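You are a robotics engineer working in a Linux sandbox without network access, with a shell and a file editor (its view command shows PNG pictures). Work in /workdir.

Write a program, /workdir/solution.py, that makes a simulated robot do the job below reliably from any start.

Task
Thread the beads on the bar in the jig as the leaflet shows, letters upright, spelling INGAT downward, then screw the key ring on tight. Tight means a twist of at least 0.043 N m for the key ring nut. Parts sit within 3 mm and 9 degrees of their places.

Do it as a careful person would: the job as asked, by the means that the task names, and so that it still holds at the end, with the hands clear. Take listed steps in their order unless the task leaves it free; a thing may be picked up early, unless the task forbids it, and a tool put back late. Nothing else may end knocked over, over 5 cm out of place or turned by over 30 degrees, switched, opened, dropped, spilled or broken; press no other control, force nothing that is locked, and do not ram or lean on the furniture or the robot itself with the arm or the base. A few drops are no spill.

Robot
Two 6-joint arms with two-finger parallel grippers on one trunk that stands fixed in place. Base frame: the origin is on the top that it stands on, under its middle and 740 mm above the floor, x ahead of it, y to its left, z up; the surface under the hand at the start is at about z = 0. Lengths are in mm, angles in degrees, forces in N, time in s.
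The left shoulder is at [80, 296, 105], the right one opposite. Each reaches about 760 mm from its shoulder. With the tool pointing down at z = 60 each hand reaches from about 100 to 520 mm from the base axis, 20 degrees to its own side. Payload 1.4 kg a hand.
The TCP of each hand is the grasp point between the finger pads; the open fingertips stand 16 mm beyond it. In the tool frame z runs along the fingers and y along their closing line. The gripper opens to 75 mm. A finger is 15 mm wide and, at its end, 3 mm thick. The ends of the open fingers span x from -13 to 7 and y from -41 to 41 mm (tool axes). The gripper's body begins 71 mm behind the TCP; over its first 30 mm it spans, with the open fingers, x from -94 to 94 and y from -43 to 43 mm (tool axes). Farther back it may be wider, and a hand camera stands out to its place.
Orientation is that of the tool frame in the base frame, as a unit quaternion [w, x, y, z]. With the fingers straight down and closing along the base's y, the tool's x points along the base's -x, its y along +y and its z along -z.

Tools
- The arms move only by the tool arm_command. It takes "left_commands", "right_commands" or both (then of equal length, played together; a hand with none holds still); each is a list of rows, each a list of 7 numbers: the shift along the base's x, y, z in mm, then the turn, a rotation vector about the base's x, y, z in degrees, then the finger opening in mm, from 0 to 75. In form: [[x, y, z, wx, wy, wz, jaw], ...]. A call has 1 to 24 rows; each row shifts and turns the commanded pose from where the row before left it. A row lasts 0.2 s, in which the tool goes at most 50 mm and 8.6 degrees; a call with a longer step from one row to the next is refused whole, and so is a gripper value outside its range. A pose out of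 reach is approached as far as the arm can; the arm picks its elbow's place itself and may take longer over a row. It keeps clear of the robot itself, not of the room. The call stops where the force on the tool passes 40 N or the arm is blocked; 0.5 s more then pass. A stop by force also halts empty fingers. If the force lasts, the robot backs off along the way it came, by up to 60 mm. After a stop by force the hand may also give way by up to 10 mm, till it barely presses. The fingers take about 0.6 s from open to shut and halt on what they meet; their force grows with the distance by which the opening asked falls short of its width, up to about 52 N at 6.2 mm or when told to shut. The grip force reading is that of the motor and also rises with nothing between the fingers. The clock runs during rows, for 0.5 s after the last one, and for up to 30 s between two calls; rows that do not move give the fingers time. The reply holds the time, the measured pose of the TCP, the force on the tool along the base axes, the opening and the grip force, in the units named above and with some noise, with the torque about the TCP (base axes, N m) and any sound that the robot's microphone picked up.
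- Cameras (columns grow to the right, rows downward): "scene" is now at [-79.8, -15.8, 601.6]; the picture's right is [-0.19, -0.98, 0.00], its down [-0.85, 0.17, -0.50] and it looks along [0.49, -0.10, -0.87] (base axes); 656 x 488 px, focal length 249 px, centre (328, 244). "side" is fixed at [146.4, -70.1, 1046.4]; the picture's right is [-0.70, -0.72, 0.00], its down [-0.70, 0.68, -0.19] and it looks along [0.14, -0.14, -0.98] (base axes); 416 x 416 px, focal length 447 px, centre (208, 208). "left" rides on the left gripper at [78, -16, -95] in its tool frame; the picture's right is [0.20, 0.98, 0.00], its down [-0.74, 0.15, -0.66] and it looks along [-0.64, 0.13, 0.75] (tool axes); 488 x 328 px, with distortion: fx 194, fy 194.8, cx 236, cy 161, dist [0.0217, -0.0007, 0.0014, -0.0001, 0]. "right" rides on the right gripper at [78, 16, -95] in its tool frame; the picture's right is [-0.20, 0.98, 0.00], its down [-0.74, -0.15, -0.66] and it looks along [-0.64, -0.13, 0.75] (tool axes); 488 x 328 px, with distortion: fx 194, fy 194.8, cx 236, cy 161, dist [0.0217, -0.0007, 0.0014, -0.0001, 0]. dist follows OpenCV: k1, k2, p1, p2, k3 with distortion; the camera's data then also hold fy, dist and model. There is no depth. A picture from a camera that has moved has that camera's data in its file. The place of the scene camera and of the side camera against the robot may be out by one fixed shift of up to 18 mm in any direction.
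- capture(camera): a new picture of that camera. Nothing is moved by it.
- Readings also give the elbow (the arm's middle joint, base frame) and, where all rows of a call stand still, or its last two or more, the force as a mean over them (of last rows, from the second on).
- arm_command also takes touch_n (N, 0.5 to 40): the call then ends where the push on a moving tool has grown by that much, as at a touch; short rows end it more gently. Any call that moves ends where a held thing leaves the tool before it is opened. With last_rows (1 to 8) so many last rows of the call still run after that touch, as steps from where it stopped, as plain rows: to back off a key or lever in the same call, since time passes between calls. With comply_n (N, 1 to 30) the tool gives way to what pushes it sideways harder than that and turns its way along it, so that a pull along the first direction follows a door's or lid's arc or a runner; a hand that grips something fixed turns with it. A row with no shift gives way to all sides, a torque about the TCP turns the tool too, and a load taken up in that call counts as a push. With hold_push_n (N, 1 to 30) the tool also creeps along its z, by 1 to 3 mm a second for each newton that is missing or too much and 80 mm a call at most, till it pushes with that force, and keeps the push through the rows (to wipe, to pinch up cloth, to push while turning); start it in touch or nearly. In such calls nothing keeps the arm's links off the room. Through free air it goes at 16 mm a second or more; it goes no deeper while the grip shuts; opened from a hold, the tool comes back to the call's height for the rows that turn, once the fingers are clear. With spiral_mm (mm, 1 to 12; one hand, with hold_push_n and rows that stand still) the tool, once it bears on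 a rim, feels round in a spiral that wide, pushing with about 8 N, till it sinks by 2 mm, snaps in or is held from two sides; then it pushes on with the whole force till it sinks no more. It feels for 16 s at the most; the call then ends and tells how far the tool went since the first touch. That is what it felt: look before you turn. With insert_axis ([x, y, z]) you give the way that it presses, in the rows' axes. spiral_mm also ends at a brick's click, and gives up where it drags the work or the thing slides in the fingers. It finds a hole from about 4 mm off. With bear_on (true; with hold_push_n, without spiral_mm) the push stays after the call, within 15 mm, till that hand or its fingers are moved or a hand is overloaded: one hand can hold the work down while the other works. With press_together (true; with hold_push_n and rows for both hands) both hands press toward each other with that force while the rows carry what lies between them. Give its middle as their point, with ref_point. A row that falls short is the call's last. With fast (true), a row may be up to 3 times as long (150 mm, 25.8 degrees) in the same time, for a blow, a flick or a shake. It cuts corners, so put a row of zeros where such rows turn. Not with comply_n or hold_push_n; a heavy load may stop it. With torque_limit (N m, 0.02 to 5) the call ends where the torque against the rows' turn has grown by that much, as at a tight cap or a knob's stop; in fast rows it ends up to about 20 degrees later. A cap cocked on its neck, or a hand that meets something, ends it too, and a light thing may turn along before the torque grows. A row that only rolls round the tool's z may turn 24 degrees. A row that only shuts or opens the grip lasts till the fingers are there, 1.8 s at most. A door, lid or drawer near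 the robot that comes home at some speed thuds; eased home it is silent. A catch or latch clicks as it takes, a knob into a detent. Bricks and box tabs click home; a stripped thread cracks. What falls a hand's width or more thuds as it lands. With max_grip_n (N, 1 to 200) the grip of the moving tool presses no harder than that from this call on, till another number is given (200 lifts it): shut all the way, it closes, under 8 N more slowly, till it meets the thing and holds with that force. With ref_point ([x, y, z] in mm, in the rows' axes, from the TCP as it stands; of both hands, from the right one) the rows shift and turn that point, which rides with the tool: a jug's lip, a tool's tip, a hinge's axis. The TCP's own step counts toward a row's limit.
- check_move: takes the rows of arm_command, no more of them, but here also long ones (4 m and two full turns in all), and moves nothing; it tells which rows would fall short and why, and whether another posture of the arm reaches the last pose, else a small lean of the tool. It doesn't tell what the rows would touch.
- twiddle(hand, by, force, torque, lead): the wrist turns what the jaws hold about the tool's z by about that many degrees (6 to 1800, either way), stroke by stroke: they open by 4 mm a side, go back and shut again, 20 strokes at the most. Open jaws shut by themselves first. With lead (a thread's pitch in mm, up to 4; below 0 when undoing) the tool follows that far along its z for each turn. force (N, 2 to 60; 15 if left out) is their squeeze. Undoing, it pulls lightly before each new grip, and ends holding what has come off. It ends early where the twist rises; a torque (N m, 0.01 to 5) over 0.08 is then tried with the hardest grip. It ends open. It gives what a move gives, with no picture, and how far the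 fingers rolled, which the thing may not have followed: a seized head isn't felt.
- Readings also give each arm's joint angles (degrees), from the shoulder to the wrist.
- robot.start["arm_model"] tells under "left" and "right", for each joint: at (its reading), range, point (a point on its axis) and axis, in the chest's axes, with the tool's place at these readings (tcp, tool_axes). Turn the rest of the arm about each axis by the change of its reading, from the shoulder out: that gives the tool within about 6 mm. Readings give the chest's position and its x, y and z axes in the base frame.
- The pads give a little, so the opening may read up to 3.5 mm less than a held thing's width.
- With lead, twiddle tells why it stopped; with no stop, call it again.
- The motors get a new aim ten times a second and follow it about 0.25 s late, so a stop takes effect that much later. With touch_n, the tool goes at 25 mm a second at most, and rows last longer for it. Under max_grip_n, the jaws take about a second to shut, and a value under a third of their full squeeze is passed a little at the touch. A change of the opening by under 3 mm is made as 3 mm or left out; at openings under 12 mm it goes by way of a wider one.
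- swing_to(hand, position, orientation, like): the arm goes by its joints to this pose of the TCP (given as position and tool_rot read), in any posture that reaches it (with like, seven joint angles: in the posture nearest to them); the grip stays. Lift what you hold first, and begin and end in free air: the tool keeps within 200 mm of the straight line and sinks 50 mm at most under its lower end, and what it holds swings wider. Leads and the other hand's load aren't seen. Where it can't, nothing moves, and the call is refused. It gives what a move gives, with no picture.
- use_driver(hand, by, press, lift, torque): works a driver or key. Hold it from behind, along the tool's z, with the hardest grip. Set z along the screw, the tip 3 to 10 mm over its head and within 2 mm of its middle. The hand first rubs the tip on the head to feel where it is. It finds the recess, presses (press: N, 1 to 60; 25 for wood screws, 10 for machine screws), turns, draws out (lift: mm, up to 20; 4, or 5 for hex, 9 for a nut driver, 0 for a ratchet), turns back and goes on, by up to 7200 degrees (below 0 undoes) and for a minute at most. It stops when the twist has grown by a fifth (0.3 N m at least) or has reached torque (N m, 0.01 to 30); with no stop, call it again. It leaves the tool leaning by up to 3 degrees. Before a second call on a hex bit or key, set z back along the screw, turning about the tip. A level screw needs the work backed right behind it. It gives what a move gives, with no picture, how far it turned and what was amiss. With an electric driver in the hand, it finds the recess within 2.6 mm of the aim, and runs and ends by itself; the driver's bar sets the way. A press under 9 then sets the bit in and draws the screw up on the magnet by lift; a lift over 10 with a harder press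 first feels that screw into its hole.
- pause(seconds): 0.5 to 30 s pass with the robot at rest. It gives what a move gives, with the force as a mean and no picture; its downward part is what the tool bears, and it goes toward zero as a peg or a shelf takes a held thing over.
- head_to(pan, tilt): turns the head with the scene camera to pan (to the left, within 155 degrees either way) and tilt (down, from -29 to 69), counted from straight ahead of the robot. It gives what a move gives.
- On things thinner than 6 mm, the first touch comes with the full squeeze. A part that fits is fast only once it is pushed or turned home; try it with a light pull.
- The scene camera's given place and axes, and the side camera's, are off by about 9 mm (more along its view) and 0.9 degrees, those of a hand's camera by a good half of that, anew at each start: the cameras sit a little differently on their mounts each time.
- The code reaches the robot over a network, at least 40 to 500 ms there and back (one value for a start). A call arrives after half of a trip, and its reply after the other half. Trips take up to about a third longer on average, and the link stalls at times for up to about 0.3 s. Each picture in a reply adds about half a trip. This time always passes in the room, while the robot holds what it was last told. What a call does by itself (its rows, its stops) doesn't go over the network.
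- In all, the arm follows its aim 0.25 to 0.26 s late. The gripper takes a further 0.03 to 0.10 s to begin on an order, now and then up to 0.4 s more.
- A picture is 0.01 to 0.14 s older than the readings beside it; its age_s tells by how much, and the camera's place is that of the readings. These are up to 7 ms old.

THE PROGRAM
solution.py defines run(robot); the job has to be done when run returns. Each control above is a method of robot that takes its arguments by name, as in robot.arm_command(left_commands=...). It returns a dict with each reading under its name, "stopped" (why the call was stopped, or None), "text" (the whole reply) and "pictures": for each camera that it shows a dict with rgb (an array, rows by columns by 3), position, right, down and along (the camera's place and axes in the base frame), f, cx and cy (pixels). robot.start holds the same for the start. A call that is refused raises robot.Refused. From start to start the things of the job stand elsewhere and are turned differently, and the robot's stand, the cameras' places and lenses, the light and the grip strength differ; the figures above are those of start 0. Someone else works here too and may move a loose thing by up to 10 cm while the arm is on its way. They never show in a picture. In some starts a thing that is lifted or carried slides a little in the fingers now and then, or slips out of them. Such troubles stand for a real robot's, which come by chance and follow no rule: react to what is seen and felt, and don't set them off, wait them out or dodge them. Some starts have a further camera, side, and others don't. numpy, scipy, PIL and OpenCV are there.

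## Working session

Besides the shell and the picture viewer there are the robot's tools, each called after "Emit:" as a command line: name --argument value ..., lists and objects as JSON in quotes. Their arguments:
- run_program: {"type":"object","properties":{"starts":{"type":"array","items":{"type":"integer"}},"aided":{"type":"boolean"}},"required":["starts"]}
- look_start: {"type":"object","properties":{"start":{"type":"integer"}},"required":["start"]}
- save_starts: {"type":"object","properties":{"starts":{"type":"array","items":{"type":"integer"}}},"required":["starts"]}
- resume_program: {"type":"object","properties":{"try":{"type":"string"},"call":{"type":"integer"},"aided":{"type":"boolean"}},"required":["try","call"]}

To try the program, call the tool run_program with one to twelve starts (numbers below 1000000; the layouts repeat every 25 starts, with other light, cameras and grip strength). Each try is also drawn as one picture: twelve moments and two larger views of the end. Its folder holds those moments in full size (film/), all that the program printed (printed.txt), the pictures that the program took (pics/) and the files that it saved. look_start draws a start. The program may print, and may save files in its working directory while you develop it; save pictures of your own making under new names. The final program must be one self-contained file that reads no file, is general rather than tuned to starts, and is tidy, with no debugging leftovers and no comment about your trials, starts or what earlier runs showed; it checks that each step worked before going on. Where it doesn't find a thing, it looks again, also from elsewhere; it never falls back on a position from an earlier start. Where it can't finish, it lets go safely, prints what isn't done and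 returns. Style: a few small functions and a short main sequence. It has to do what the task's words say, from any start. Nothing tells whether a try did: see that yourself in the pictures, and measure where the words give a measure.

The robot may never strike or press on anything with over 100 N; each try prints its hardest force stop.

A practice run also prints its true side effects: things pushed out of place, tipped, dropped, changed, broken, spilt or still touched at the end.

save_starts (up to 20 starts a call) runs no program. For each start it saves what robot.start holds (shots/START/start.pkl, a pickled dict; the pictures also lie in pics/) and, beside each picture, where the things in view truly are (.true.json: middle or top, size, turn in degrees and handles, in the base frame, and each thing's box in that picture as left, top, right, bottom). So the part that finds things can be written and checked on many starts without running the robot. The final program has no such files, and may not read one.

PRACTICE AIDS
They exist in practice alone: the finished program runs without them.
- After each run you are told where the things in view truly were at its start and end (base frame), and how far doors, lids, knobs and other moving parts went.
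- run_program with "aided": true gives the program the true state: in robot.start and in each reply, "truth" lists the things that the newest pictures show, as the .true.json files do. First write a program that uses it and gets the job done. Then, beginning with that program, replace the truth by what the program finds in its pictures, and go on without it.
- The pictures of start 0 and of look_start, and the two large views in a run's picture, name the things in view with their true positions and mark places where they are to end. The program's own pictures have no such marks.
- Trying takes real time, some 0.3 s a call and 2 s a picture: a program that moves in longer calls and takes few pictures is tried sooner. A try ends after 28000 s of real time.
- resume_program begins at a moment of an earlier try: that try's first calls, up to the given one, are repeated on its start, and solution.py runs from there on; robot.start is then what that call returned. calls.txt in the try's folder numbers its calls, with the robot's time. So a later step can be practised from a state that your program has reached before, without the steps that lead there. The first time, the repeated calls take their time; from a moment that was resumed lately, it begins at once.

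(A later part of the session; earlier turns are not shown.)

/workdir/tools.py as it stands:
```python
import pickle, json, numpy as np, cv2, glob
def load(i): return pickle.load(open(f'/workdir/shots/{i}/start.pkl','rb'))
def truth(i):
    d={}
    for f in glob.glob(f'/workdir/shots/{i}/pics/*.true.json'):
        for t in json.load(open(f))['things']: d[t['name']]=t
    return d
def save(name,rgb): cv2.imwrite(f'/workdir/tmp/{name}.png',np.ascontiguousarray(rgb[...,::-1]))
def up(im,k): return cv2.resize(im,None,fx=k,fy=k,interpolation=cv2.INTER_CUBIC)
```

```bash
cd /workdir; python3 -c "
from tools import *
import os
ids=sorted(int(x) for x in os.listdir('shots') if os.path.exists(f'shots/{x}/start.pkl'))
print(ids)
for i in ids:
    if i<11: continue
    s=load(i)
    print(i,list(s['pictures']), s['left_position'], s['right_position'], s['head pan, tilt'], s['pictures']['scene']['position'],s['pictures']['scene']['f'],s['pictures']['right']['f'],s['pictures']['right']['rgb'].shape)
    print('   '+'; '.join(f\"{n.split()[0] if 'bead ' not in n else n.split()[-1]} {[int(x) for x in t['centre']]} {int(t['yaw'])}/{t['tilt']}\" for n,t in sorted(truth(i).items())))
ims=[load(i)['pictures']['scene']['rgb'] for i in ids]
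for k in range(0,len(ims),9):
    sub=ims[k:k+9]; sub+= [np.zeros_like(ims[0])]*(9-len(sub))
    save(f'm{k//9}',np.vstack([np.hstack(sub[r*3:r*3+3]) for r in range(3)]))
"
```

```text
[0, 1, 2, 3, 4, 5, 6, 7, 8, 9, 10, 12, 13, 14, 15, 16, 17, 19, 20, 21, 22, 23, 24, 25, 26, 36]
12 ['scene', 'right', 'left', 'side'] [397.8, 293.5, 112.9] [397.9, -293.7, 121.7] [22.2, 66.7] [-94.5  26.7 593. ] 265.8 194.0 (328, 488, 3)
   board [275, 155, 15] -90/0; leaflet [535, 242, 133] -89/0; blue [309, 153, 15] 105/0; charm [255, 155, 76] -90/0; green [182, 428, 15] 74/0; key [198, 8, 15] -40/90; orange [325, 250, 15] -93/0; pink [332, 78, 15] 78/0; purple [216, 118, 15] -19/0; red [371, -142, 8] 178/90; teal [320, -5, 15] -100/0; white [303, 339, 15] -90/0; yellow [376, 222, 15] -42/0
13 ['scene', 'right', 'left', 'side'] [388.7, 219.1, 130.9] [398.9, -294.9, 123.1] [-8.5, 53.2] [-68.7 -13.7 612.2] 302.1 194.0 (328, 488, 3)
   board [368, -191, 15] -45/0; leaflet [623, -74, 133] -38/0; blue [390, -287, 15] 45/0; charm [354, -205, 76] -45/0; green [320, -276, 15] 148/0; key [562, -338, 15] 138/90; orange [336, -88, 15] -48/0; pink [550, -216, 15] 178/0; purple [402, -129, 15] 108/0; red [453, -339, 15] -26/0; teal [513, -272, 15] -55/0; white [183, -120, 15] -137/0; yellow [279, 42, 15] 34/0
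14 ['scene', 'right', 'left', 'side'] [309.0, 293.5, 178.1] [398.5, -293.8, 120.8] [-24.3, 58.1] [-82.4 -35.  604.8] 266.7 194.0 (328, 488, 3)
   board [332, -156, 15] -45/0; leaflet [509, 31, 133] -46/0; blue [254, -210, 15] -118/0; charm [318, -170, 76] -45/0; green [471, -109, 7] -64/90; key [460, -159, 15] -71/90; orange [301, -53, 15] -48/0; pink [383, -197, 15] 123/0; purple [170, -175, 7] 106/0; red [476, -288, 15] -21/0; teal [477, -237, 15] -55/0; white [234, -121, 15] -60/0; yellow [427, -344, 15] -3/0
15 ['scene', 'right', 'left', 'side'] [387.3, 216.8, 112.4] [398.6, -294.0, 121.7] [-11.9, 57.7] [-76.2 -17.6 605.2] 286.3 194.0 (328, 488, 3)
   board [332, -156, 15] -45/0; leaflet [542, -23, 133] -46/0; blue [528, -247, 15] -127/0; charm [318, -170, 76] -45/0; green [138, 21, 15] 44/0; key [585, -310, 7] 138/89; orange [301, -53, 15] -48/0; pink [383, -106, 15] 160/0; purple [342, -62, 15] -162/0; red [428, -334, 15] -104/0; teal [477, -237, 15] -55/0; white [254, 40, 15] 26/0; yellow [339, -257, 15] -157/0
16 ['scene', 'right', 'left', 'side'] [398.7, 293.3, 111.5] [307.1, -294.0, 124.7] [0.0, 61.9] [-8.100e+01 -1.000e-01  5.993e+02] 286.5 194.0 (328, 488, 3)
   board [304, 57, 15] -135/0; leaflet [551, -89, 133] -129/0; blue [373, 13, 15] -62/0; charm [290, 71, 76] -135/0; green [349, 134, 15] -33/0; key [60, -100, 15] 15/90; orange [407, 88, 15] -138/0; pink [251, 81, 15] 151/0; purple [436, 220, 15] -7/0; red [141, -33, 15] 126/0; teal [223, -88, 15] -145/0; white [495, 43, 7] 109/180; yellow [396, 225, 15] 24/0
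17 ['scene', 'right', 'left', 'side'] [299.1, 241.2, 142.0] [399.2, -294.1, 121.5] [-16.0, 58.4] [-78.8 -23.2 604.2] 278.3 194.0 (328, 488, 3)
   board [297, -191, 15] -45/0; leaflet [524, -12, 133] -46/0; blue [412, -422, 15] 53/0; charm [283, -205, 76] -45/0; green [334, -315, 15] -114/0; key [238, -259, 15] 105/90; orange [265, -88, 15] -48/0; pink [319, -88, 15] -60/0; purple [194, -200, 15] 131/0; red [420, -232, 15] 170/0; teal [442, -272, 15] -55/0; white [286, -57, 15] -68/0; yellow [150, -148, 15] -137/0
19 ['scene', 'right', 'left', 'side'] [305.9, 294.2, 124.7] [397.9, -294.3, 121.7] [-8.7, 59.6] [-78.2 -12.4 602.5] 264.3 194.0 (328, 488, 3)
   board [368, -120, 15] -45/0; leaflet [592, 61, 133] -44/0; blue [512, -359, 15] -166/0; charm [354, -134, 76] -45/0; green [165, -13, 15] -60/0; key [407, -289, 15] 27/90; orange [336, -18, 15] -48/0; pink [479, -226, 15] -127/0; purple [319, -153, 15] 132/0; red [429, -124, 15] 110/0; teal [513, -202, 15] -55/0; white [235, -169, 7] -44/0; yellow [201, -71, 15] 141/0
20 ['scene', 'right', 'left', 'side'] [299.4, 242.1, 129.1] [398.4, -293.6, 121.0] [-30.5, 56.9] [-85.2 -44.1 606.4] 287.7 194.0 (328, 488, 3)
   board [332, -156, 15] -45/0; leaflet [569, -1, 133] -48/0; blue [583, -264, 15] 15/0; charm [318, -170, 76] -45/0; green [243, -124, 15] 175/0; key [413, -191, 15] -69/90; orange [301, -53, 15] -48/0; pink [84, 12, 9] 45/90; purple [421, -92, 15] 37/0; red [454, -182, 15] 127/0; teal [477, -237, 15] -55/0; white [223, 13, 15] -147/0; yellow [515, -229, 15] 61/0
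21 ['scene', 'right', 'left', 'side'] [388.5, 221.3, 114.4] [398.6, -293.3, 121.4] [-13.7, 48.0] [-63.3 -23.4 621. ] 295.3 194.0 (328, 488, 3)
   board [368, -191, 15] -45/0; leaflet [509, 13, 133] -42/0; blue [572, -276, 15] -59/0; charm [354, -205, 76] -45/0; green [256, -42, 15] 139/0; key [583, -326, 15] -142/90; orange [336, -88, 15] -48/0; pink [388, -146, 15] 173/0; purple [326, -145, 15] 125/0; red [544, -378, 15] 35/0; teal [513, -272, 15] -55/0; white [417, -262, 15] -141/0; yellow [222, -144, 15] -110/0
22 ['scene', 'right', 'left', 'side'] [308.7, 293.5, 177.4] [398.1, -293.2, 121.1] [-25.1, 54.4] [-77.9 -38.4 610.4] 296.3 194.0 (328, 488, 3)
   board [332, -156, 15] -45/0; leaflet [520, 51, 133] -43/0; blue [130, -135, 7] 135/0; charm [318, -170, 76] -45/0; green [206, -180, 15] 154/0; key [293, -124, 15] 133/90; orange [301, -53, 15] -48/0; pink [111, -39, 15] -160/0; purple [324, -93, 15] -86/0; red [499, -368, 15] 177/0; teal [477, -237, 15] -55/0; white [161, 32, 15] -162/0; yellow [378, -245, 15] -130/0
23 ['scene', 'right', 'left', 'side'] [305.2, 293.9, 119.4] [397.7, -293.7, 121.2] [-28.1, 60.9] [-89.  -37.9 600.5] 318.2 194.0 (328, 488, 3)
   board [403, -156, 15] -45/0; leaflet [608, 33, 133] -43/0; blue [569, -310, 15] -124/0; charm [389, -170, 76] -45/0; green [422, -254, 15] 20/0; key [525, -421, 15] 106/90; orange [371, -53, 15] -48/0; pink [475, -109, 15] -136/0; purple [157, 25, 7] -146/90; red [419, -143, 15] 117/0; teal [548, -237, 15] -55/0; white [210, 64, 7] -30/0; yellow [273, -213, 7] -158/90
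24 ['scene', 'right', 'left', 'side'] [299.5, 240.7, 127.6] [397.7, -293.7, 119.2] [-13.3, 52.0] [-68.6 -21.6 614.2] 284.7 194.0 (328, 488, 3)
   board [332, -226, 15] -45/0; leaflet [534, -55, 133] -48/0; blue [438, -319, 15] -139/0; charm [318, -240, 76] -45/0; green [255, -322, 7] 47/0; key [345, -122, 15] -136/90; orange [301, -124, 15] -48/0; pink [443, -205, 15] -22/0; purple [222, -293, 7] 63/0; red [332, -332, 15] -108/0; teal [477, -308, 15] -55/0; white [388, -346, 15] 24/0; yellow [317, -301, 15] -58/0
25 ['scene', 'right', 'left', 'side'] [299.4, 241.0, 132.3] [398.1, -293.2, 119.7] [-28.3, 59.2] [-86.6 -39.5 603. ] 301.1 194.0 (328, 488, 3)
   board [332, -226, 15] -45/0; leaflet [556, -69, 133] -42/0; blue [463, -197, 15] 58/0; charm [318, -240, 76] -45/0; green [202, -274, 7] 47/0; key [459, -478, 15] 126/90; orange [301, -124, 15] -48/0; pink [358, -171, 15] 133/0; purple [253, -38, 15] 131/0; red [401, -309, 15] -172/0; teal [477, -308, 15] -55/0; white [72, -70, 8] -133/100; yellow [513, -246, 15] 58/0
26 ['scene', 'right', 'left', 'side'] [397.7, 293.7, 118.5] [306.2, -293.7, 125.9] [9.4, 55.9] [-72.8  14.4 607.9] 283.4 194.0 (328, 488, 3)
   board [304, 57, 15] -135/0; leaflet [552, -88, 133] -131/0; blue [108, -47, 15] 106/0; charm [290, 71, 76] -135/0; green [336, 88, 15] 99/0; key [306, 200, 15] -169/90; orange [407, 88, 15] -138/0; pink [547, 149, 15] -63/0; purple [359, 19, 15] 51/0; red [195, 40, 15] 168/0; teal [223, -88, 15] -145/0; white [227, 163, 8] 75/80; yellow [367, 152, 15] -144/0
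36 ['scene', 'right', 'left', 'side'] [388.6, 217.0, 112.5] [398.6, -293.5, 120.8] [-14.7, 54.5] [-72.5 -23.  610.2] 272.7 194.0 (328, 488, 3)
   board [368, -191, 15] -45/0; leaflet [585, -32, 133] -49/0; blue [553, -277, 15] 162/0; charm [354, -205, 76] -45/0; green [419, -211, 15] 133/0; key [391, -363, 15] -63/90; orange [336, -88, 15] -48/0; pink [180, 29, 7] -48/0; purple [302, -108, 15] 8/0; red [580, -341, 15] -29/0; teal [513, -272, 15] -55/0; white [434, -247, 15] 100/0; yellow [438, -351, 15] 126/0
```

View /workdir/tmp/m0.png

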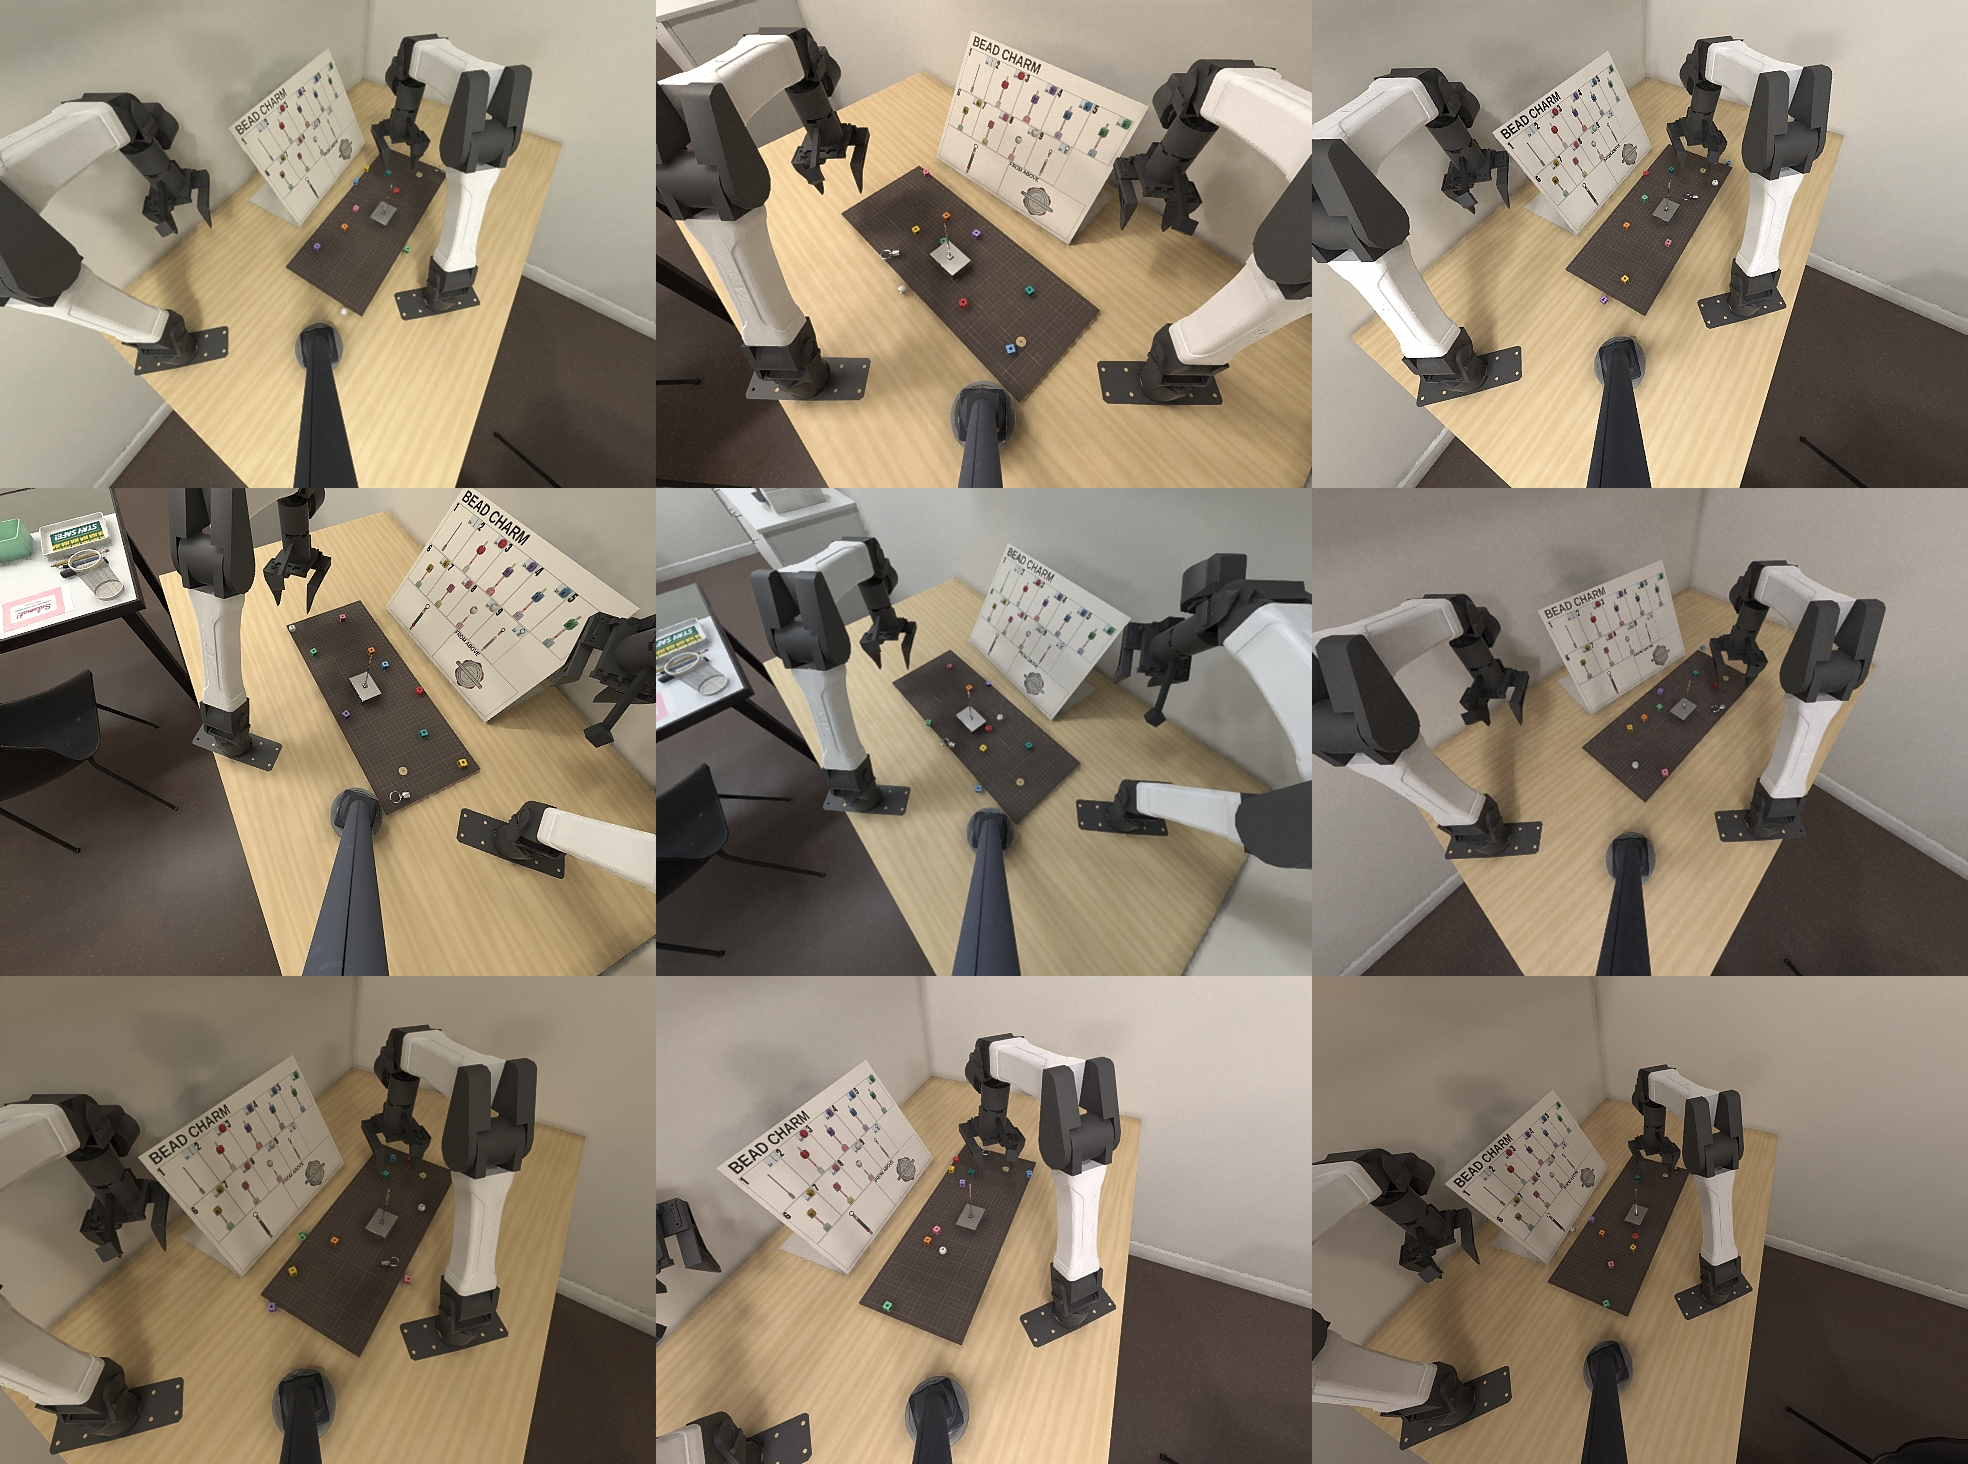

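```bash
cd /workdir; cat > solution.py <<'E'
import numpy as np, json, time, pickle
from scipy.spatial.transform import Rotation as Rot
def R_of(q): return Rot.from_quat([q[1],q[2],q[3],q[0]]).as_matrix()
def tool(yaw,tilt=0):
    return Rot.from_euler('z',yaw,degrees=True).as_matrix()@Rot.from_euler('y',-tilt,degrees=True).as_matrix()@np.diag([-1.,1,-1])
class H:
    def __init__(s,robot,side):
        s.r=robot;s.side=side;s.last=robot.start
        s.p=np.array(robot.start[side+'_position']);s.R=R_of(robot.start[side+'_tool_rot']);s.jaw=75
    def go(s,p,R=None,jaw=None,**k):
        R=s.R if R is None else R
        if jaw is not None: s.jaw=jaw
        d=np.array(p)-s.p; w=Rot.from_matrix(R@s.R.T).as_rotvec(degrees=True)
        n=int(max(1,np.ceil(np.linalg.norm(d)/25),np.ceil(np.linalg.norm(w)/8)))
        rows=[[*map(float,d/n),*map(float,w/n),s.jaw]]*n
        t=time.time()
        s.last=s.r.arm_command(**{s.side+'_commands':rows},**k)
        s.p=np.array(p,float);s.R=R
        m=np.array(s.last[s.side+'_position']);Rm=R_of(s.last[s.side+'_tool_rot'])
        print('go',np.round(p,1),'err',np.round(m-s.p,1),np.round(Rot.from_matrix(Rm@R.T).as_rotvec(degrees=True),1),s.last['stopped'],s.last[s.side+'_ft_force'],s.last[s.side+'_joint angles'],list(s.last.get('pictures',{})),round(time.time()-t,2))
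        return s.last
def run(robot):
    print([x for x in dir(robot) if not x.startswith('_')])
    print(json.dumps(robot.start['truth']))
    T={t['name']:t for t in robot.start['truth']}
    h=H(robot,'left')
    r=h.go([397,293,170]); print(r['text']); print(r.keys())
    def cap(c='left'):
        t=time.time(); r=robot.capture(camera=c); print('cap',round(time.time()-t,2)); return r
    r=cap(); print(r['text']); print(json.dumps(r.get('truth')))
    h.go([306,200,120],tool(0)); cap()
    h.go([306,200,50],tool(0)); cap()
    h.go([306,200,28],tool(0)); cap()
    h.go([306,200,100],tool(0))
    h.go([367,152,100],tool(36)); cap()
    h.go([367,152,28],tool(36),jaw=40); cap()
    h.go([367,152,100],tool(36))
    h.go([330,200,190],tool(-45),jaw=75); cap()
    h.go([290,71,190],tool(-45)); cap()
    h.go([290,71,170],tool(-45)); cap()
    h.go([290,71,170],tool(-45),jaw=14); cap(); cap('scene')
    h.go([290,71,220],tool(-45,30),jaw=75); cap()
    h.go([380,60,220],tool(-45,70),jaw=75); cap()
    h.go([380,60,170],tool(-45,90),jaw=75); cap()
    print(robot.check_move(left_commands=[[0,0,300,0,0,0,75],[400,0,0,0,0,0,75]])['text'])
    h.go([330,200,190],tool(-45))
E
```

```text
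(no output)
```

Emit:
run_program --starts '[1]' --aided true

```text
start 1: the program ran to its end; ended at 32 s after 31 calls; force stops 0; side effects: none; picture: runs/004_start1/film.png
truly, at the start (base frame, mm): red flower bead middle [195.0, 40.0, 15.0], turned 168.0 degrees; purple letter bead middle [359.0, 19.0, 15.0], turned 51.0 degrees; blue letter bead middle [108.0, -47.0, 15.0], turned 106.0 degrees; green letter bead middle [336.0, 88.0, 15.0], turned 99.0 degrees; yellow letter bead middle [367.0, 152.0, 15.0], turned -144.0 degrees; pink letter bead middle [547.0, 149.0, 15.0], turned -63.0 degrees; white round bead middle [227.0, 163.0, 8.0], turned 75.0 degrees; key ring nut middle [306.0, 200.0, 15.0], turned -169.0 degrees; orange letter bead middle [407.0, 88.0, 15.0], turned -138.0 degrees; teal letter bead middle [223.0, -88.0, 15.0], turned -145.0 degrees; charm bar middle [290.0, 71.0, 76.0], turned -135.0 degrees; bead board middle [304.0, 57.0, 15.0], turned -135.0 degrees; bead charm leaflet middle [552.0, -88.0, 133.0], turned -131.0 degrees
truly, at the end (base frame, mm): red flower bead middle [195.0, 40.0, 15.0], turned 168.0 degrees; purple letter bead middle [359.0, 19.0, 15.0], turned 51.0 degrees; blue letter bead middle [108.0, -47.0, 15.0], turned 106.0 degrees; green letter bead middle [336.0, 88.0, 15.0], turned 99.0 degrees; yellow letter bead middle [367.0, 152.0, 15.0], turned -144.0 degrees; pink letter bead middle [547.0, 149.0, 15.0], turned -63.0 degrees; white round bead middle [227.0, 163.0, 8.0], turned 75.0 degrees; key ring nut middle [268.0, 129.0, 15.0], turned -162.0 degrees; charm bar middle [290.0, 71.0, 76.0], turned -135.0 degrees; orange letter bead middle [407.0, 88.0, 15.0],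 turned -138.0 degrees; teal letter bead middle [223.0, -88.0, 15.0], turned -145.0 degrees; bead board middle [304.0, 57.0, 15.0], turned -135.0 degrees; bead charm leaflet middle [552.0, -88.0, 133.0], turned -131.0 degrees
name": "bead board", "centre": [304.0, 57.0, 15.0], "size": [560.0, 230.0, 30.0], "yaw": -135.0, "tilt": 0, "foot_top_z": [0.0, 30.0]}, {"name": "bead charm leaflet", "centre": [552.0, -88.0, 133.0], "size": [420.0, 193.0, 265.0], "yaw": -131.0, "tilt": 0, "foot_top_z": [0.0, 265.0]}]
go [306 200 120] err [ -1.4   2.1 -18.6] [-0.2  2.1 -1.3] None [1.3, -0.6, 0.5] [18.4, 9.1, 0.0, 100.5, 72.2, 89.1, 17.2] [] 0.54
cap 0.38
go [306 200  50] err [-3.8  1.7 -9. ] [-0.5  0.6 -0.2] None [0.2, 0.8, -0.5] [18.6, 10.1, 0.0, 113.1, 57.1, 89.4, 18.4] [] 0.72
cap 0.55
go [306 200  28] err [-1.8  0.7 -4.7] [-0.7  0.1 -0.3] None [1.1, 1.9, 11.1] [18.7, 11.6, 0.0, 115.6, 52.7, 89.3, 18.4] [] 0.41
cap 0.68
go [306 200 100] err [  2.5  -0.9 -26. ] [-0.7 -0.1 -0.3] None [-0.2, 0.8, -0.8] [18.7, 8.9, 0.0, 106.6, 64.1, 89.4, 18.4] [] 1.64
go [367 152 100] err [ -2.5   1.8 -16.6] [-0.7 -0.9 -2.3] None [-1.7, 0.7, -1.6] [19.5, 19.2, 0.0, 91.4, 68.2, 89.6, 53.1] [] 0.56
cap 0.71
go [367 152  28] err [-5.2  1.2 -4. ] [-0.3  0.6 -0.4] None [-0.7, 1.7, 10.3] [19.5, 23.0, 0.0, 100.3, 57.2, 89.5, 55.2] [] 0.63
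cap 0.63
go [367 152 100] err [  0.2  -0.4 -30. ] [-0.5  0.1 -0.3] None [0.6, -0.2, -1.0] [19.4, 21.1, 0.0, 92.1, 66.7, 89.5, 55.2] [] 1.39
go [330 200 190] err [ -0.4   0.1 -28.6] [-0.   1.1  2.5] None [-0.1, 0.4, -0.2] [23.0, 14.0, 0.0, 80.6, 86.4, 89.5, -19.4] [] 0.77
cap 0.46
go [290  71 190] err [ 10.4  44.9 -21.6] [-1.  -0.3 -0.7] None [-0.8, 1.7, -0.9] [38.2, 16.7, 0.0, 75.2, 87.2, 89.4, -7.5] [] 0.45
cap 0.33
go [290  71 170] err [  8.9  46.1 -18. ] [-0.2  0.6 -0.5] None [0.8, 0.3, 0.7] [38.2, 16.7, 0.0, 79.3, 84.3, 89.4, -7.2] [] 0.29
cap 0.33
go [290  71 170] err [ 11.2  43.9 -19.2] [-0.8 -0.1 -0.5] None [0.8, -1.3, 0.6] [38.3, 16.7, 0.0, 79.4, 83.4, 89.4, -7.2] [] 0.36
cap 0.38
cap 0.43
go [290  71 220] err [  8.1  48.2 -21.3] [1.3 0.8 0.6] None [0.3, -0.6, 2.1] [36.4, -8.7, 0.0, 97.5, 62.9, 86.5, -7.3] [] 0.47
cap 0.35
go [380  60 220] err [  8.4  47.4 -32.3] [2.5 2.3 0.8] None [1.2, 0.2, 0.8] [23.2, -19.1, 0.0, 129.5, 4.5, 70.9, -8.8] [] 0.54
cap 0.34
go [380  60 170] err [ 10.   46.7 -42.1] [2.6 4.5 0.6] None [-0.7, -0.8, -0.3] [20.2, -10.9, 0.0, 157.3, -50.9, 65.9, -1.0] [] 0.45
cap 0.43
left hand would fall short: row 2 (row 2: the arm is stretched; short by 184.0 mm and 0.0 degrees; no clear posture reaches the last pose from here)
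go [330 200 190] err [ 14.8  40.2 -23.7] [-2.4 -1.9  0.8] None [-0.9, 0.7, -1.4] [15.1, 11.0, 0.0, 82.6, 84.0, 88.2, -29.1] [] 0.91
```

```bash
cd /workdir; cat runs/004_start1/printed.txt | cut -c1-900 | head -70; cat runs/004_start1/calls.txt | cut -c1-200; ls runs/004_start1/*
```

```text
['Refused', 'start']
[{"name": "red flower bead", "centre": [195.0, 40.0, 15.0], "size": [17.0, 17.0, 14.0], "yaw": 168.0, "tilt": 0, "foot_top_z": [8.0, 22.0]}, {"name": "purple letter bead", "centre": [359.0, 19.0, 15.0], "size": [14.0, 14.0, 14.0], "yaw": 51.0, "tilt": 0, "foot_top_z": [8.0, 22.0]}, {"name": "blue letter bead", "centre": [108.0, -47.0, 15.0], "size": [14.0, 14.0, 14.0], "yaw": 106.0, "tilt": 0, "foot_top_z": [8.0, 22.0]}, {"name": "green letter bead", "centre": [336.0, 88.0, 15.0], "size": [14.0, 14.0, 14.0], "yaw": 99.0, "tilt": 0, "foot_top_z": [8.0, 22.0]}, {"name": "yellow letter bead", "centre": [367.0, 152.0, 15.0], "size": [14.0, 14.0, 14.0], "yaw": -144.0, "tilt": 0, "foot_top_z": [8.0, 22.0]}, {"name": "pink letter bead", "centre": [547.0, 149.0, 15.0], "size": [14.0, 14.0, 14.0], "yaw": -63.0, "tilt": 0, "foot_top_z": [8.0, 22.0]}, {"name": "white round bead", "centre": [227.0, 
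go [397 293 170] err [ -0.5  -0.2 -19.7] [ 0.  -0.5 -0.1] None [-1.6, 0.0, -1.4] [0.7, 25.2, 0.0, 67.9, 86.8, 89.2, 0.9] [] 0.39
clock: 1.3
left_position: [396.5, 292.8, 150.3]
left_tool_rot: [0.0, -0.002, 1.0, -0.007]
left_ft_force: [-1.6, 0.0, -1.4]
left_torque: [0.0, -0.03, 0.0]
left_opening: 74.9
left_gripper_force: 0.0
left_joint angles: [0.7, 25.2, 0.0, 67.9, 86.8, 89.2, 0.9]
left_elbow: [191.8, 298.2, 344.0]
left hand out of reach, approached as far as the arm can: row 3 (row 3: joint 4 at its end (1 is at the shoulder); short by 19.0 mm and 0.0 degrees)
right_position: [306.2, -293.6, 126.0]
right_tool_rot: [-0.004, 0.003, 1.0, 0.007]
right_ft_force: [0.0, -0.4, 0.9]
right_torque: [-0.01, -0.01, -0.02]
right_opening: 74.9
right_gripper_force: 0.0
right_joint angles: [0.8, 4.2, 0.0, 100.0, 76.1, 89.2, 1.1]
right_elbow: [100.2, -299.0, 368.1]
left joints allow a turn about the tool's z of: [120.0, -120.0]
chest position: [-0.0, 0.0, 105.0]
chest axes: [[1.0, 0.0, 0.0], [0.0, 1.0, 0.0], [0.0, 0.0, 1.0]]
head pan, tilt: [-0.3, 56.5]
dict_keys(['stopped', 'text', 'clock', 'left_position', 'left_tool_rot', 'left_ft_force', 'left_torque', 'left_opening', 'left_gripper_force', 'left_joint angles', 'left_elbow', 'left hand out of reach, approached as far as the arm can', 'right_position', 'right_tool_rot', 'right_ft_force', 'right_torque', 'right_opening', 'right_gripper_force', 'right_joint angles', 'right_elbow', "left joints allow a turn about the tool's z of", 'chest position', 'chest axes', 'head pan, tilt', 'truth', 'pictures'])
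cap 0.43
taken
[{"name": "red flower bead", "centre": [195.0, 40.0, 15.0], "size": [17.0, 17.0, 14.0], "yaw": 168.0, "tilt": 0, "foot_top_z": [8.0, 22.0]}, {"name": "purple letter bead", "centre": [359.0, 19.0, 15.0], "size": [14.0, 14.0, 14.0], "yaw": 51.0, "tilt": 0, "foot_top_z": [8.0, 22.0]}, {"name": "blue letter bead", "centre": [108.0, -47.0, 15.0], "size": [14.0, 14.0, 14.0], "yaw": 106.0, "tilt": 0, "foot_top_z": [8.0, 22.0]}, {"name": "green letter bead", "centre": [336.0, 88.0, 15.0], "size": [14.0, 14.0, 14.0], "yaw": 99.0, "tilt": 0, "foot_top_z": [8.0, 22.0]}, {"name": "yellow letter bead", "centre": [367.0, 152.0, 15.0], "size": [14.0, 14.0, 14.0], "yaw": -144.0, "tilt": 0, "foot_top_z": [8.0, 22.0]}, {"name": "pink letter bead", "centre": [547.0, 149.0, 15.0], "size": [14.0, 14.0, 14.0], "yaw": -63.0, "tilt": 0, "foot_top_z": [8.0, 22.0]}, {"name": "white round bead", "centre": [227.0, 
go [306 200 120] err [ -1.4   2.1 -18.6] [-0.2  2.1 -1.3] None [1.3, -0.6, 0.5] [18.4, 9.1, 0.0, 100.5, 72.2, 89.1, 17.2] [] 0.54
cap 0.38
go [306 200  50] err [-3.8  1.7 -9. ] [-0.5  0.6 -0.2] None [0.2, 0.8, -0.5] [18.6, 10.1, 0.0, 113.1, 57.1, 89.4, 18.4] [] 0.72
cap 0.55
go [306 200  28] err [-1.8  0.7 -4.7] [-0.7  0.1 -0.3] None [1.1, 1.9, 11.1] [18.7, 11.6, 0.0, 115.6, 52.7, 89.3, 18.4] [] 0.41
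cap 0.68
go [306 200 100] err [  2.5  -0.9 -26. ] [-0.7 -0.1 -0.3] None [-0.2, 0.8, -0.8] [18.7, 8.9, 0.0, 106.6, 64.1, 89.4, 18.4] [] 1.64
go [367 152 100] err [ -2.5   1.8 -16.6] [-0.7 -0.9 -2.3] None [-1.7, 0.7, -1.6] [19.5, 19.2, 0.0, 91.4, 68.2, 89.6, 53.1] [] 0.56
cap 0.71
go [367 152  28] err [-5.2  1.2 -4. ] [-0.3  0.6 -0.4] None [-0.7, 1.7, 10.3] [19.5, 23.0, 0.0, 100.3, 57.2, 89.5, 55.2] [] 0.63
cap 0.63
go [367 152 100] err [  0.2  -0.4 -30. ] [-0.5  0.1 -0.3] None [0.6, -0.2, -1.0] [19.4, 21.1, 0.0, 92.1, 66.7, 89.5, 55.2] [] 1.39
go [330 200 190] err [ -0.4   0.1 -28.6] [-0.   1.1  2.5] None [-0.1, 0.4, -0.2] [23.0, 14.0, 0.0, 80.6, 86.4, 89.5, -19.4] [] 0.77
cap 0.46
go [290  71 190] err [ 10.4  44.9 -21.6] [-1.  -0.3 -0.7] None [-0.8, 1.7, -0.9] [38.2, 16.7, 0.0, 75.2, 87.2, 89.4, -7.5] [] 0.45
cap 0.33
go [290  71 170] err [  8.9  46.1 -18. ] [-0.2  0.6 -0.5] None [0.8, 0.3, 0.7] [38.2, 16.7, 0.0, 79.3, 84.3, 89.4, -7.2] [] 0.29
cap 0.33
go [290  71 170] err [ 11.2  43.9 -19.2] [-0.8 -0.1 -0.5] None [0.8, -1.3, 0.6] [38.3, 16.7, 0.0, 79.4, 83.4, 89.4, -7.2] [] 0.36
cap 0.38
cap 0.43
go [290  71 220] err [  8.1  48.2 -21.3] [1.3 0.8 0.6] None [0.3, -0.6, 2.1] [36.4, -8.7, 0.0, 97.5, 62.9, 86.5, -7.3] [] 0.47
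cap 0.35
go [380  60 220] err [  8.4  47.4 -32.3] [2.5 2.3 0.8] None [1.2, 0.2, 0.8] [23.2, -19.1, 0.0, 129.5, 4.5, 70.9, -8.8] [] 0.54
cap 0.34
go [380  60 170] err [ 10.   46.7 -42.1] [2.6 4.5 0.6] None [-0.7, -0.8, -0.3] [20.2, -10.9, 0.0, 157.3, -50.9, 65.9, -1.0] [] 0.45
cap 0.43
left hand would fall short: row 2 (row 2: the arm is stretched; short by 184.0 mm and 0.0 degrees; no clear posture reaches the last pose from here)
go [330 200 190] err [ 14.8  40.2 -23.7] [-2.4 -1.9  0.8] None [-0.9, 0.7, -1.4] [15.1, 11.0, 0.0, 82.6, 84.0, 88.2, -29.1] [] 0.91
1 1.3 s arm_command
2 1.5 s capture
3 3.6 s arm_command
4 3.9 s capture
5 5.4 s arm_command
6 5.7 s capture
7 6.8 s arm_command
8 7.0 s capture
9 8.5 s arm_command
10 10.3 s arm_command
11 10.6 s capture
12 12.0 s arm_command
13 12.3 s capture
14 13.8 s arm_command
15 16.8 s arm_command
16 17.0 s capture
17 18.9 s arm_command
18 19.1 s capture
19 20.2 s arm_command
20 20.5 s capture
21 22.0 s arm_command
22 22.2 s capture
23 22.6 s capture
24 24.3 s arm_command
25 24.6 s capture
26 26.7 s arm_command
27 27.0 s capture
28 28.5 s arm_command
29 28.7 s capture
30 29.1 s check_move
31 32.3 s arm_command
runs/004_start1/calls.txt
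runs/004_start1/film.png
runs/004_start1/printed.txt
runs/004_start1/solution.py

runs/004_start1/film:
00_0s.png
01_5s.png
02_5s.png
03_11s.png
04_17s.png
05_17s.png
06_22s.png
07_22s.png
08_23s.png
09_28s.png
10_28s.png
11_32s.png

runs/004_start1/pics:
000_left.json
000_left.png
000_right.json
000_right.png
000_scene.json
000_scene.png
000_side.json
000_side.png
002_left.json
002_left.png
004_left.json
004_left.png
007_left.json
007_left.png
009_left.json
009_left.png
012_left.json
012_left.png
015_left.json
015_left.png
019_left.json
019_left.png
021_left.json
021_left.png
023_left.json
023_left.png
026_left.json
026_left.png
027_scene.json
027_scene.png
029_left.json
029_left.png
031_left.json
031_left.png
034_left.json
034_left.png
```

View /workdir/runs/004_start1/film.png

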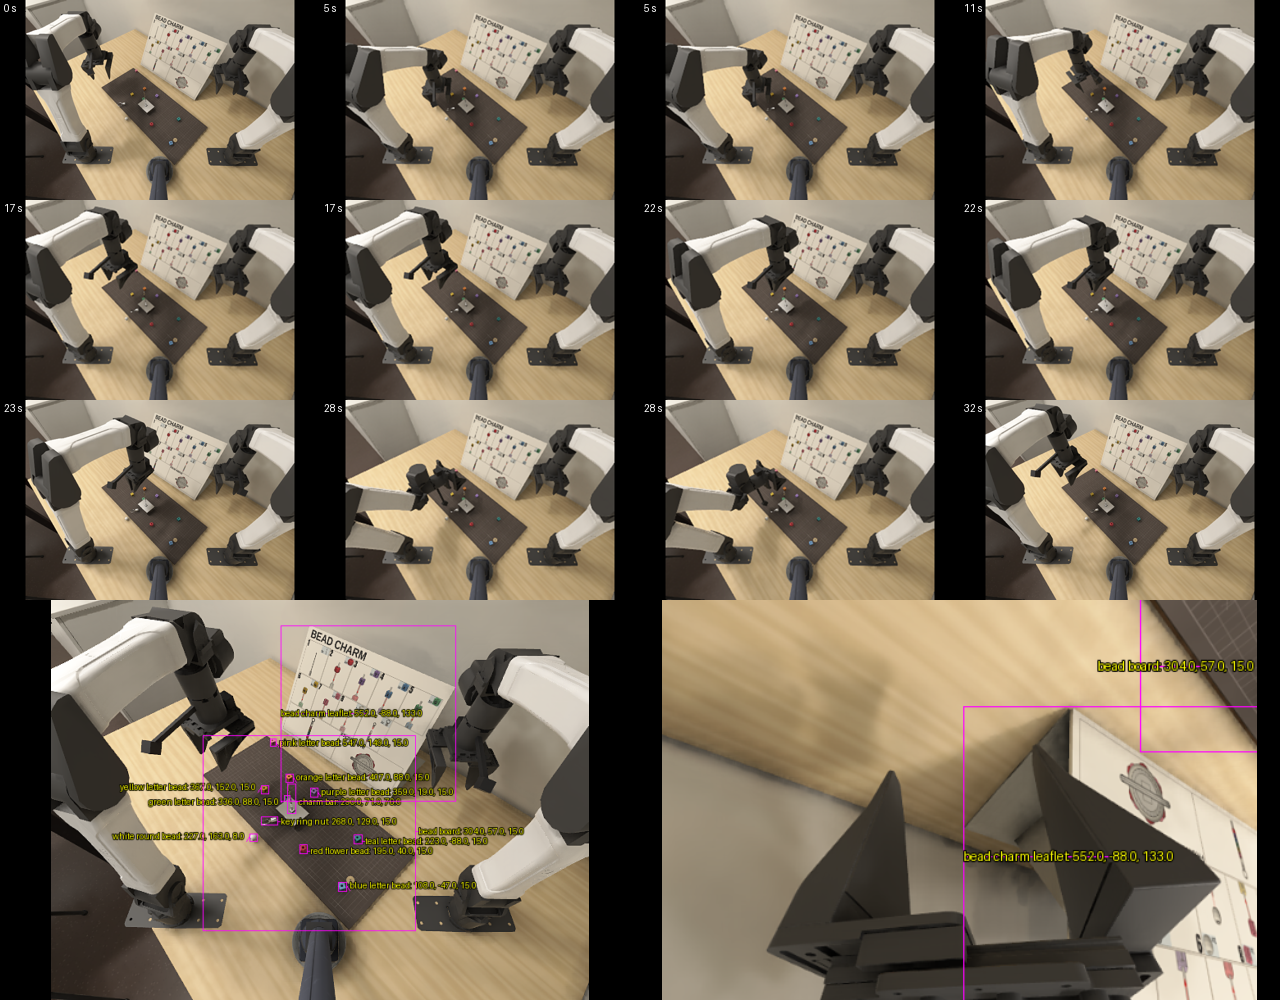

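```bash
cd /workdir; cat >> tools.py <<'E'
def rd(p): return cv2.imread(p)[...,::-1].copy()
def montage(ims,cols,name,labels=None):
    h=max(i.shape[0] for i in ims); w=max(i.shape[1] for i in ims)
    rows=(len(ims)+cols-1)//cols
    out=np.zeros((rows*h,cols*w,3),np.uint8)
    for k,i in enumerate(ims):
        y,x=k//cols*h,k%cols*w
        out[y:y+i.shape[0],x:x+i.shape[1]]=i
        if labels: cv2.putText(out,str(labels[k]),(x+3,y+14),0,0.5,(255,255,0),1)
    save(name,out)
E
python3 -c "
from tools import *
fs=sorted(glob.glob('runs/004_start1/pics/*_left.png'))[2:]
montage([rd(f) for f in fs],3,'a',[f[-12:] for f in fs])
"
```

```text
(no output)
```

View /workdir/tmp/a.png

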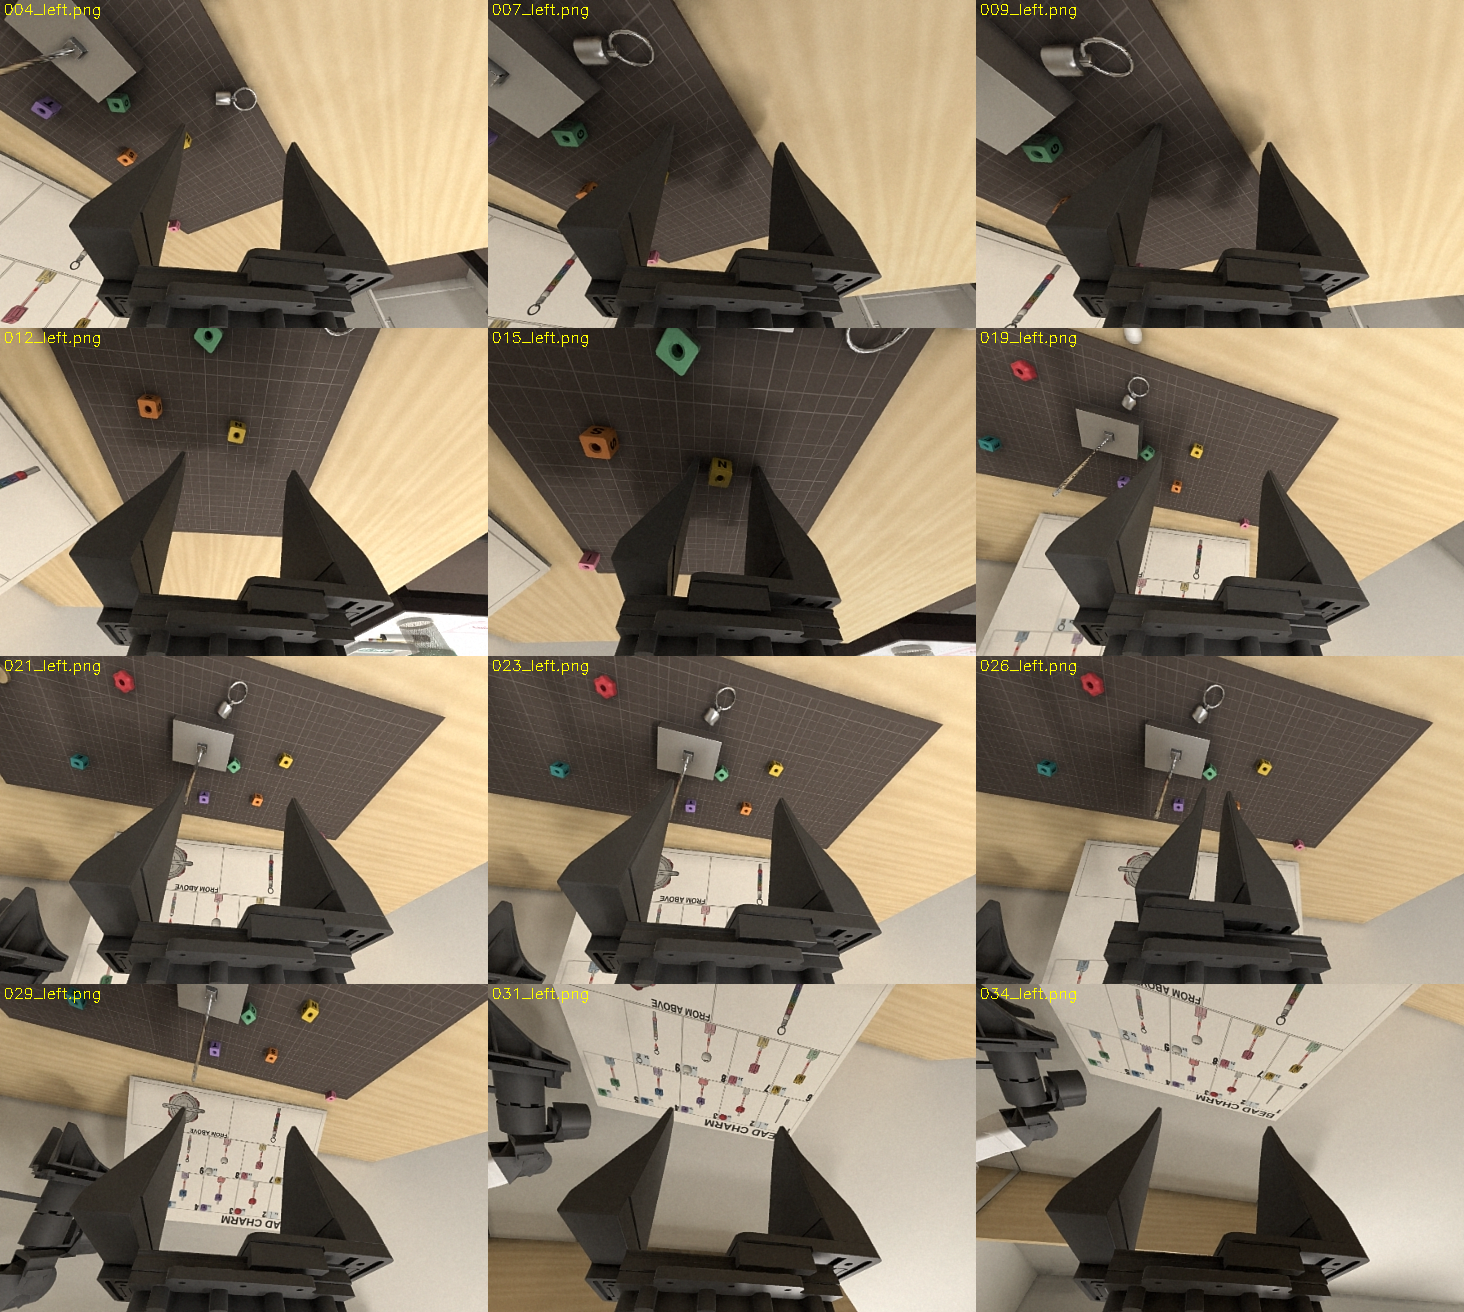

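```bash
cd /workdir; python3 -c "
from tools import *
d='runs/004_start1/pics/'
a=rd(d+'009_left.png');b=rd(d+'015_left.png');c=rd(d+'004_left.png');e=rd(d+'029_left.png');f=rd(d+'026_left.png')
montage([up(a[20:180,20:180],4),up(b[10:170,90:250],4),up(c[0:160,0:160],4),up(e[0:160,140:300],4),up(f[40:200,140:300],4),up(a[168:328,0:160],4)],3,'a')
"
```

```text
(no output)
```

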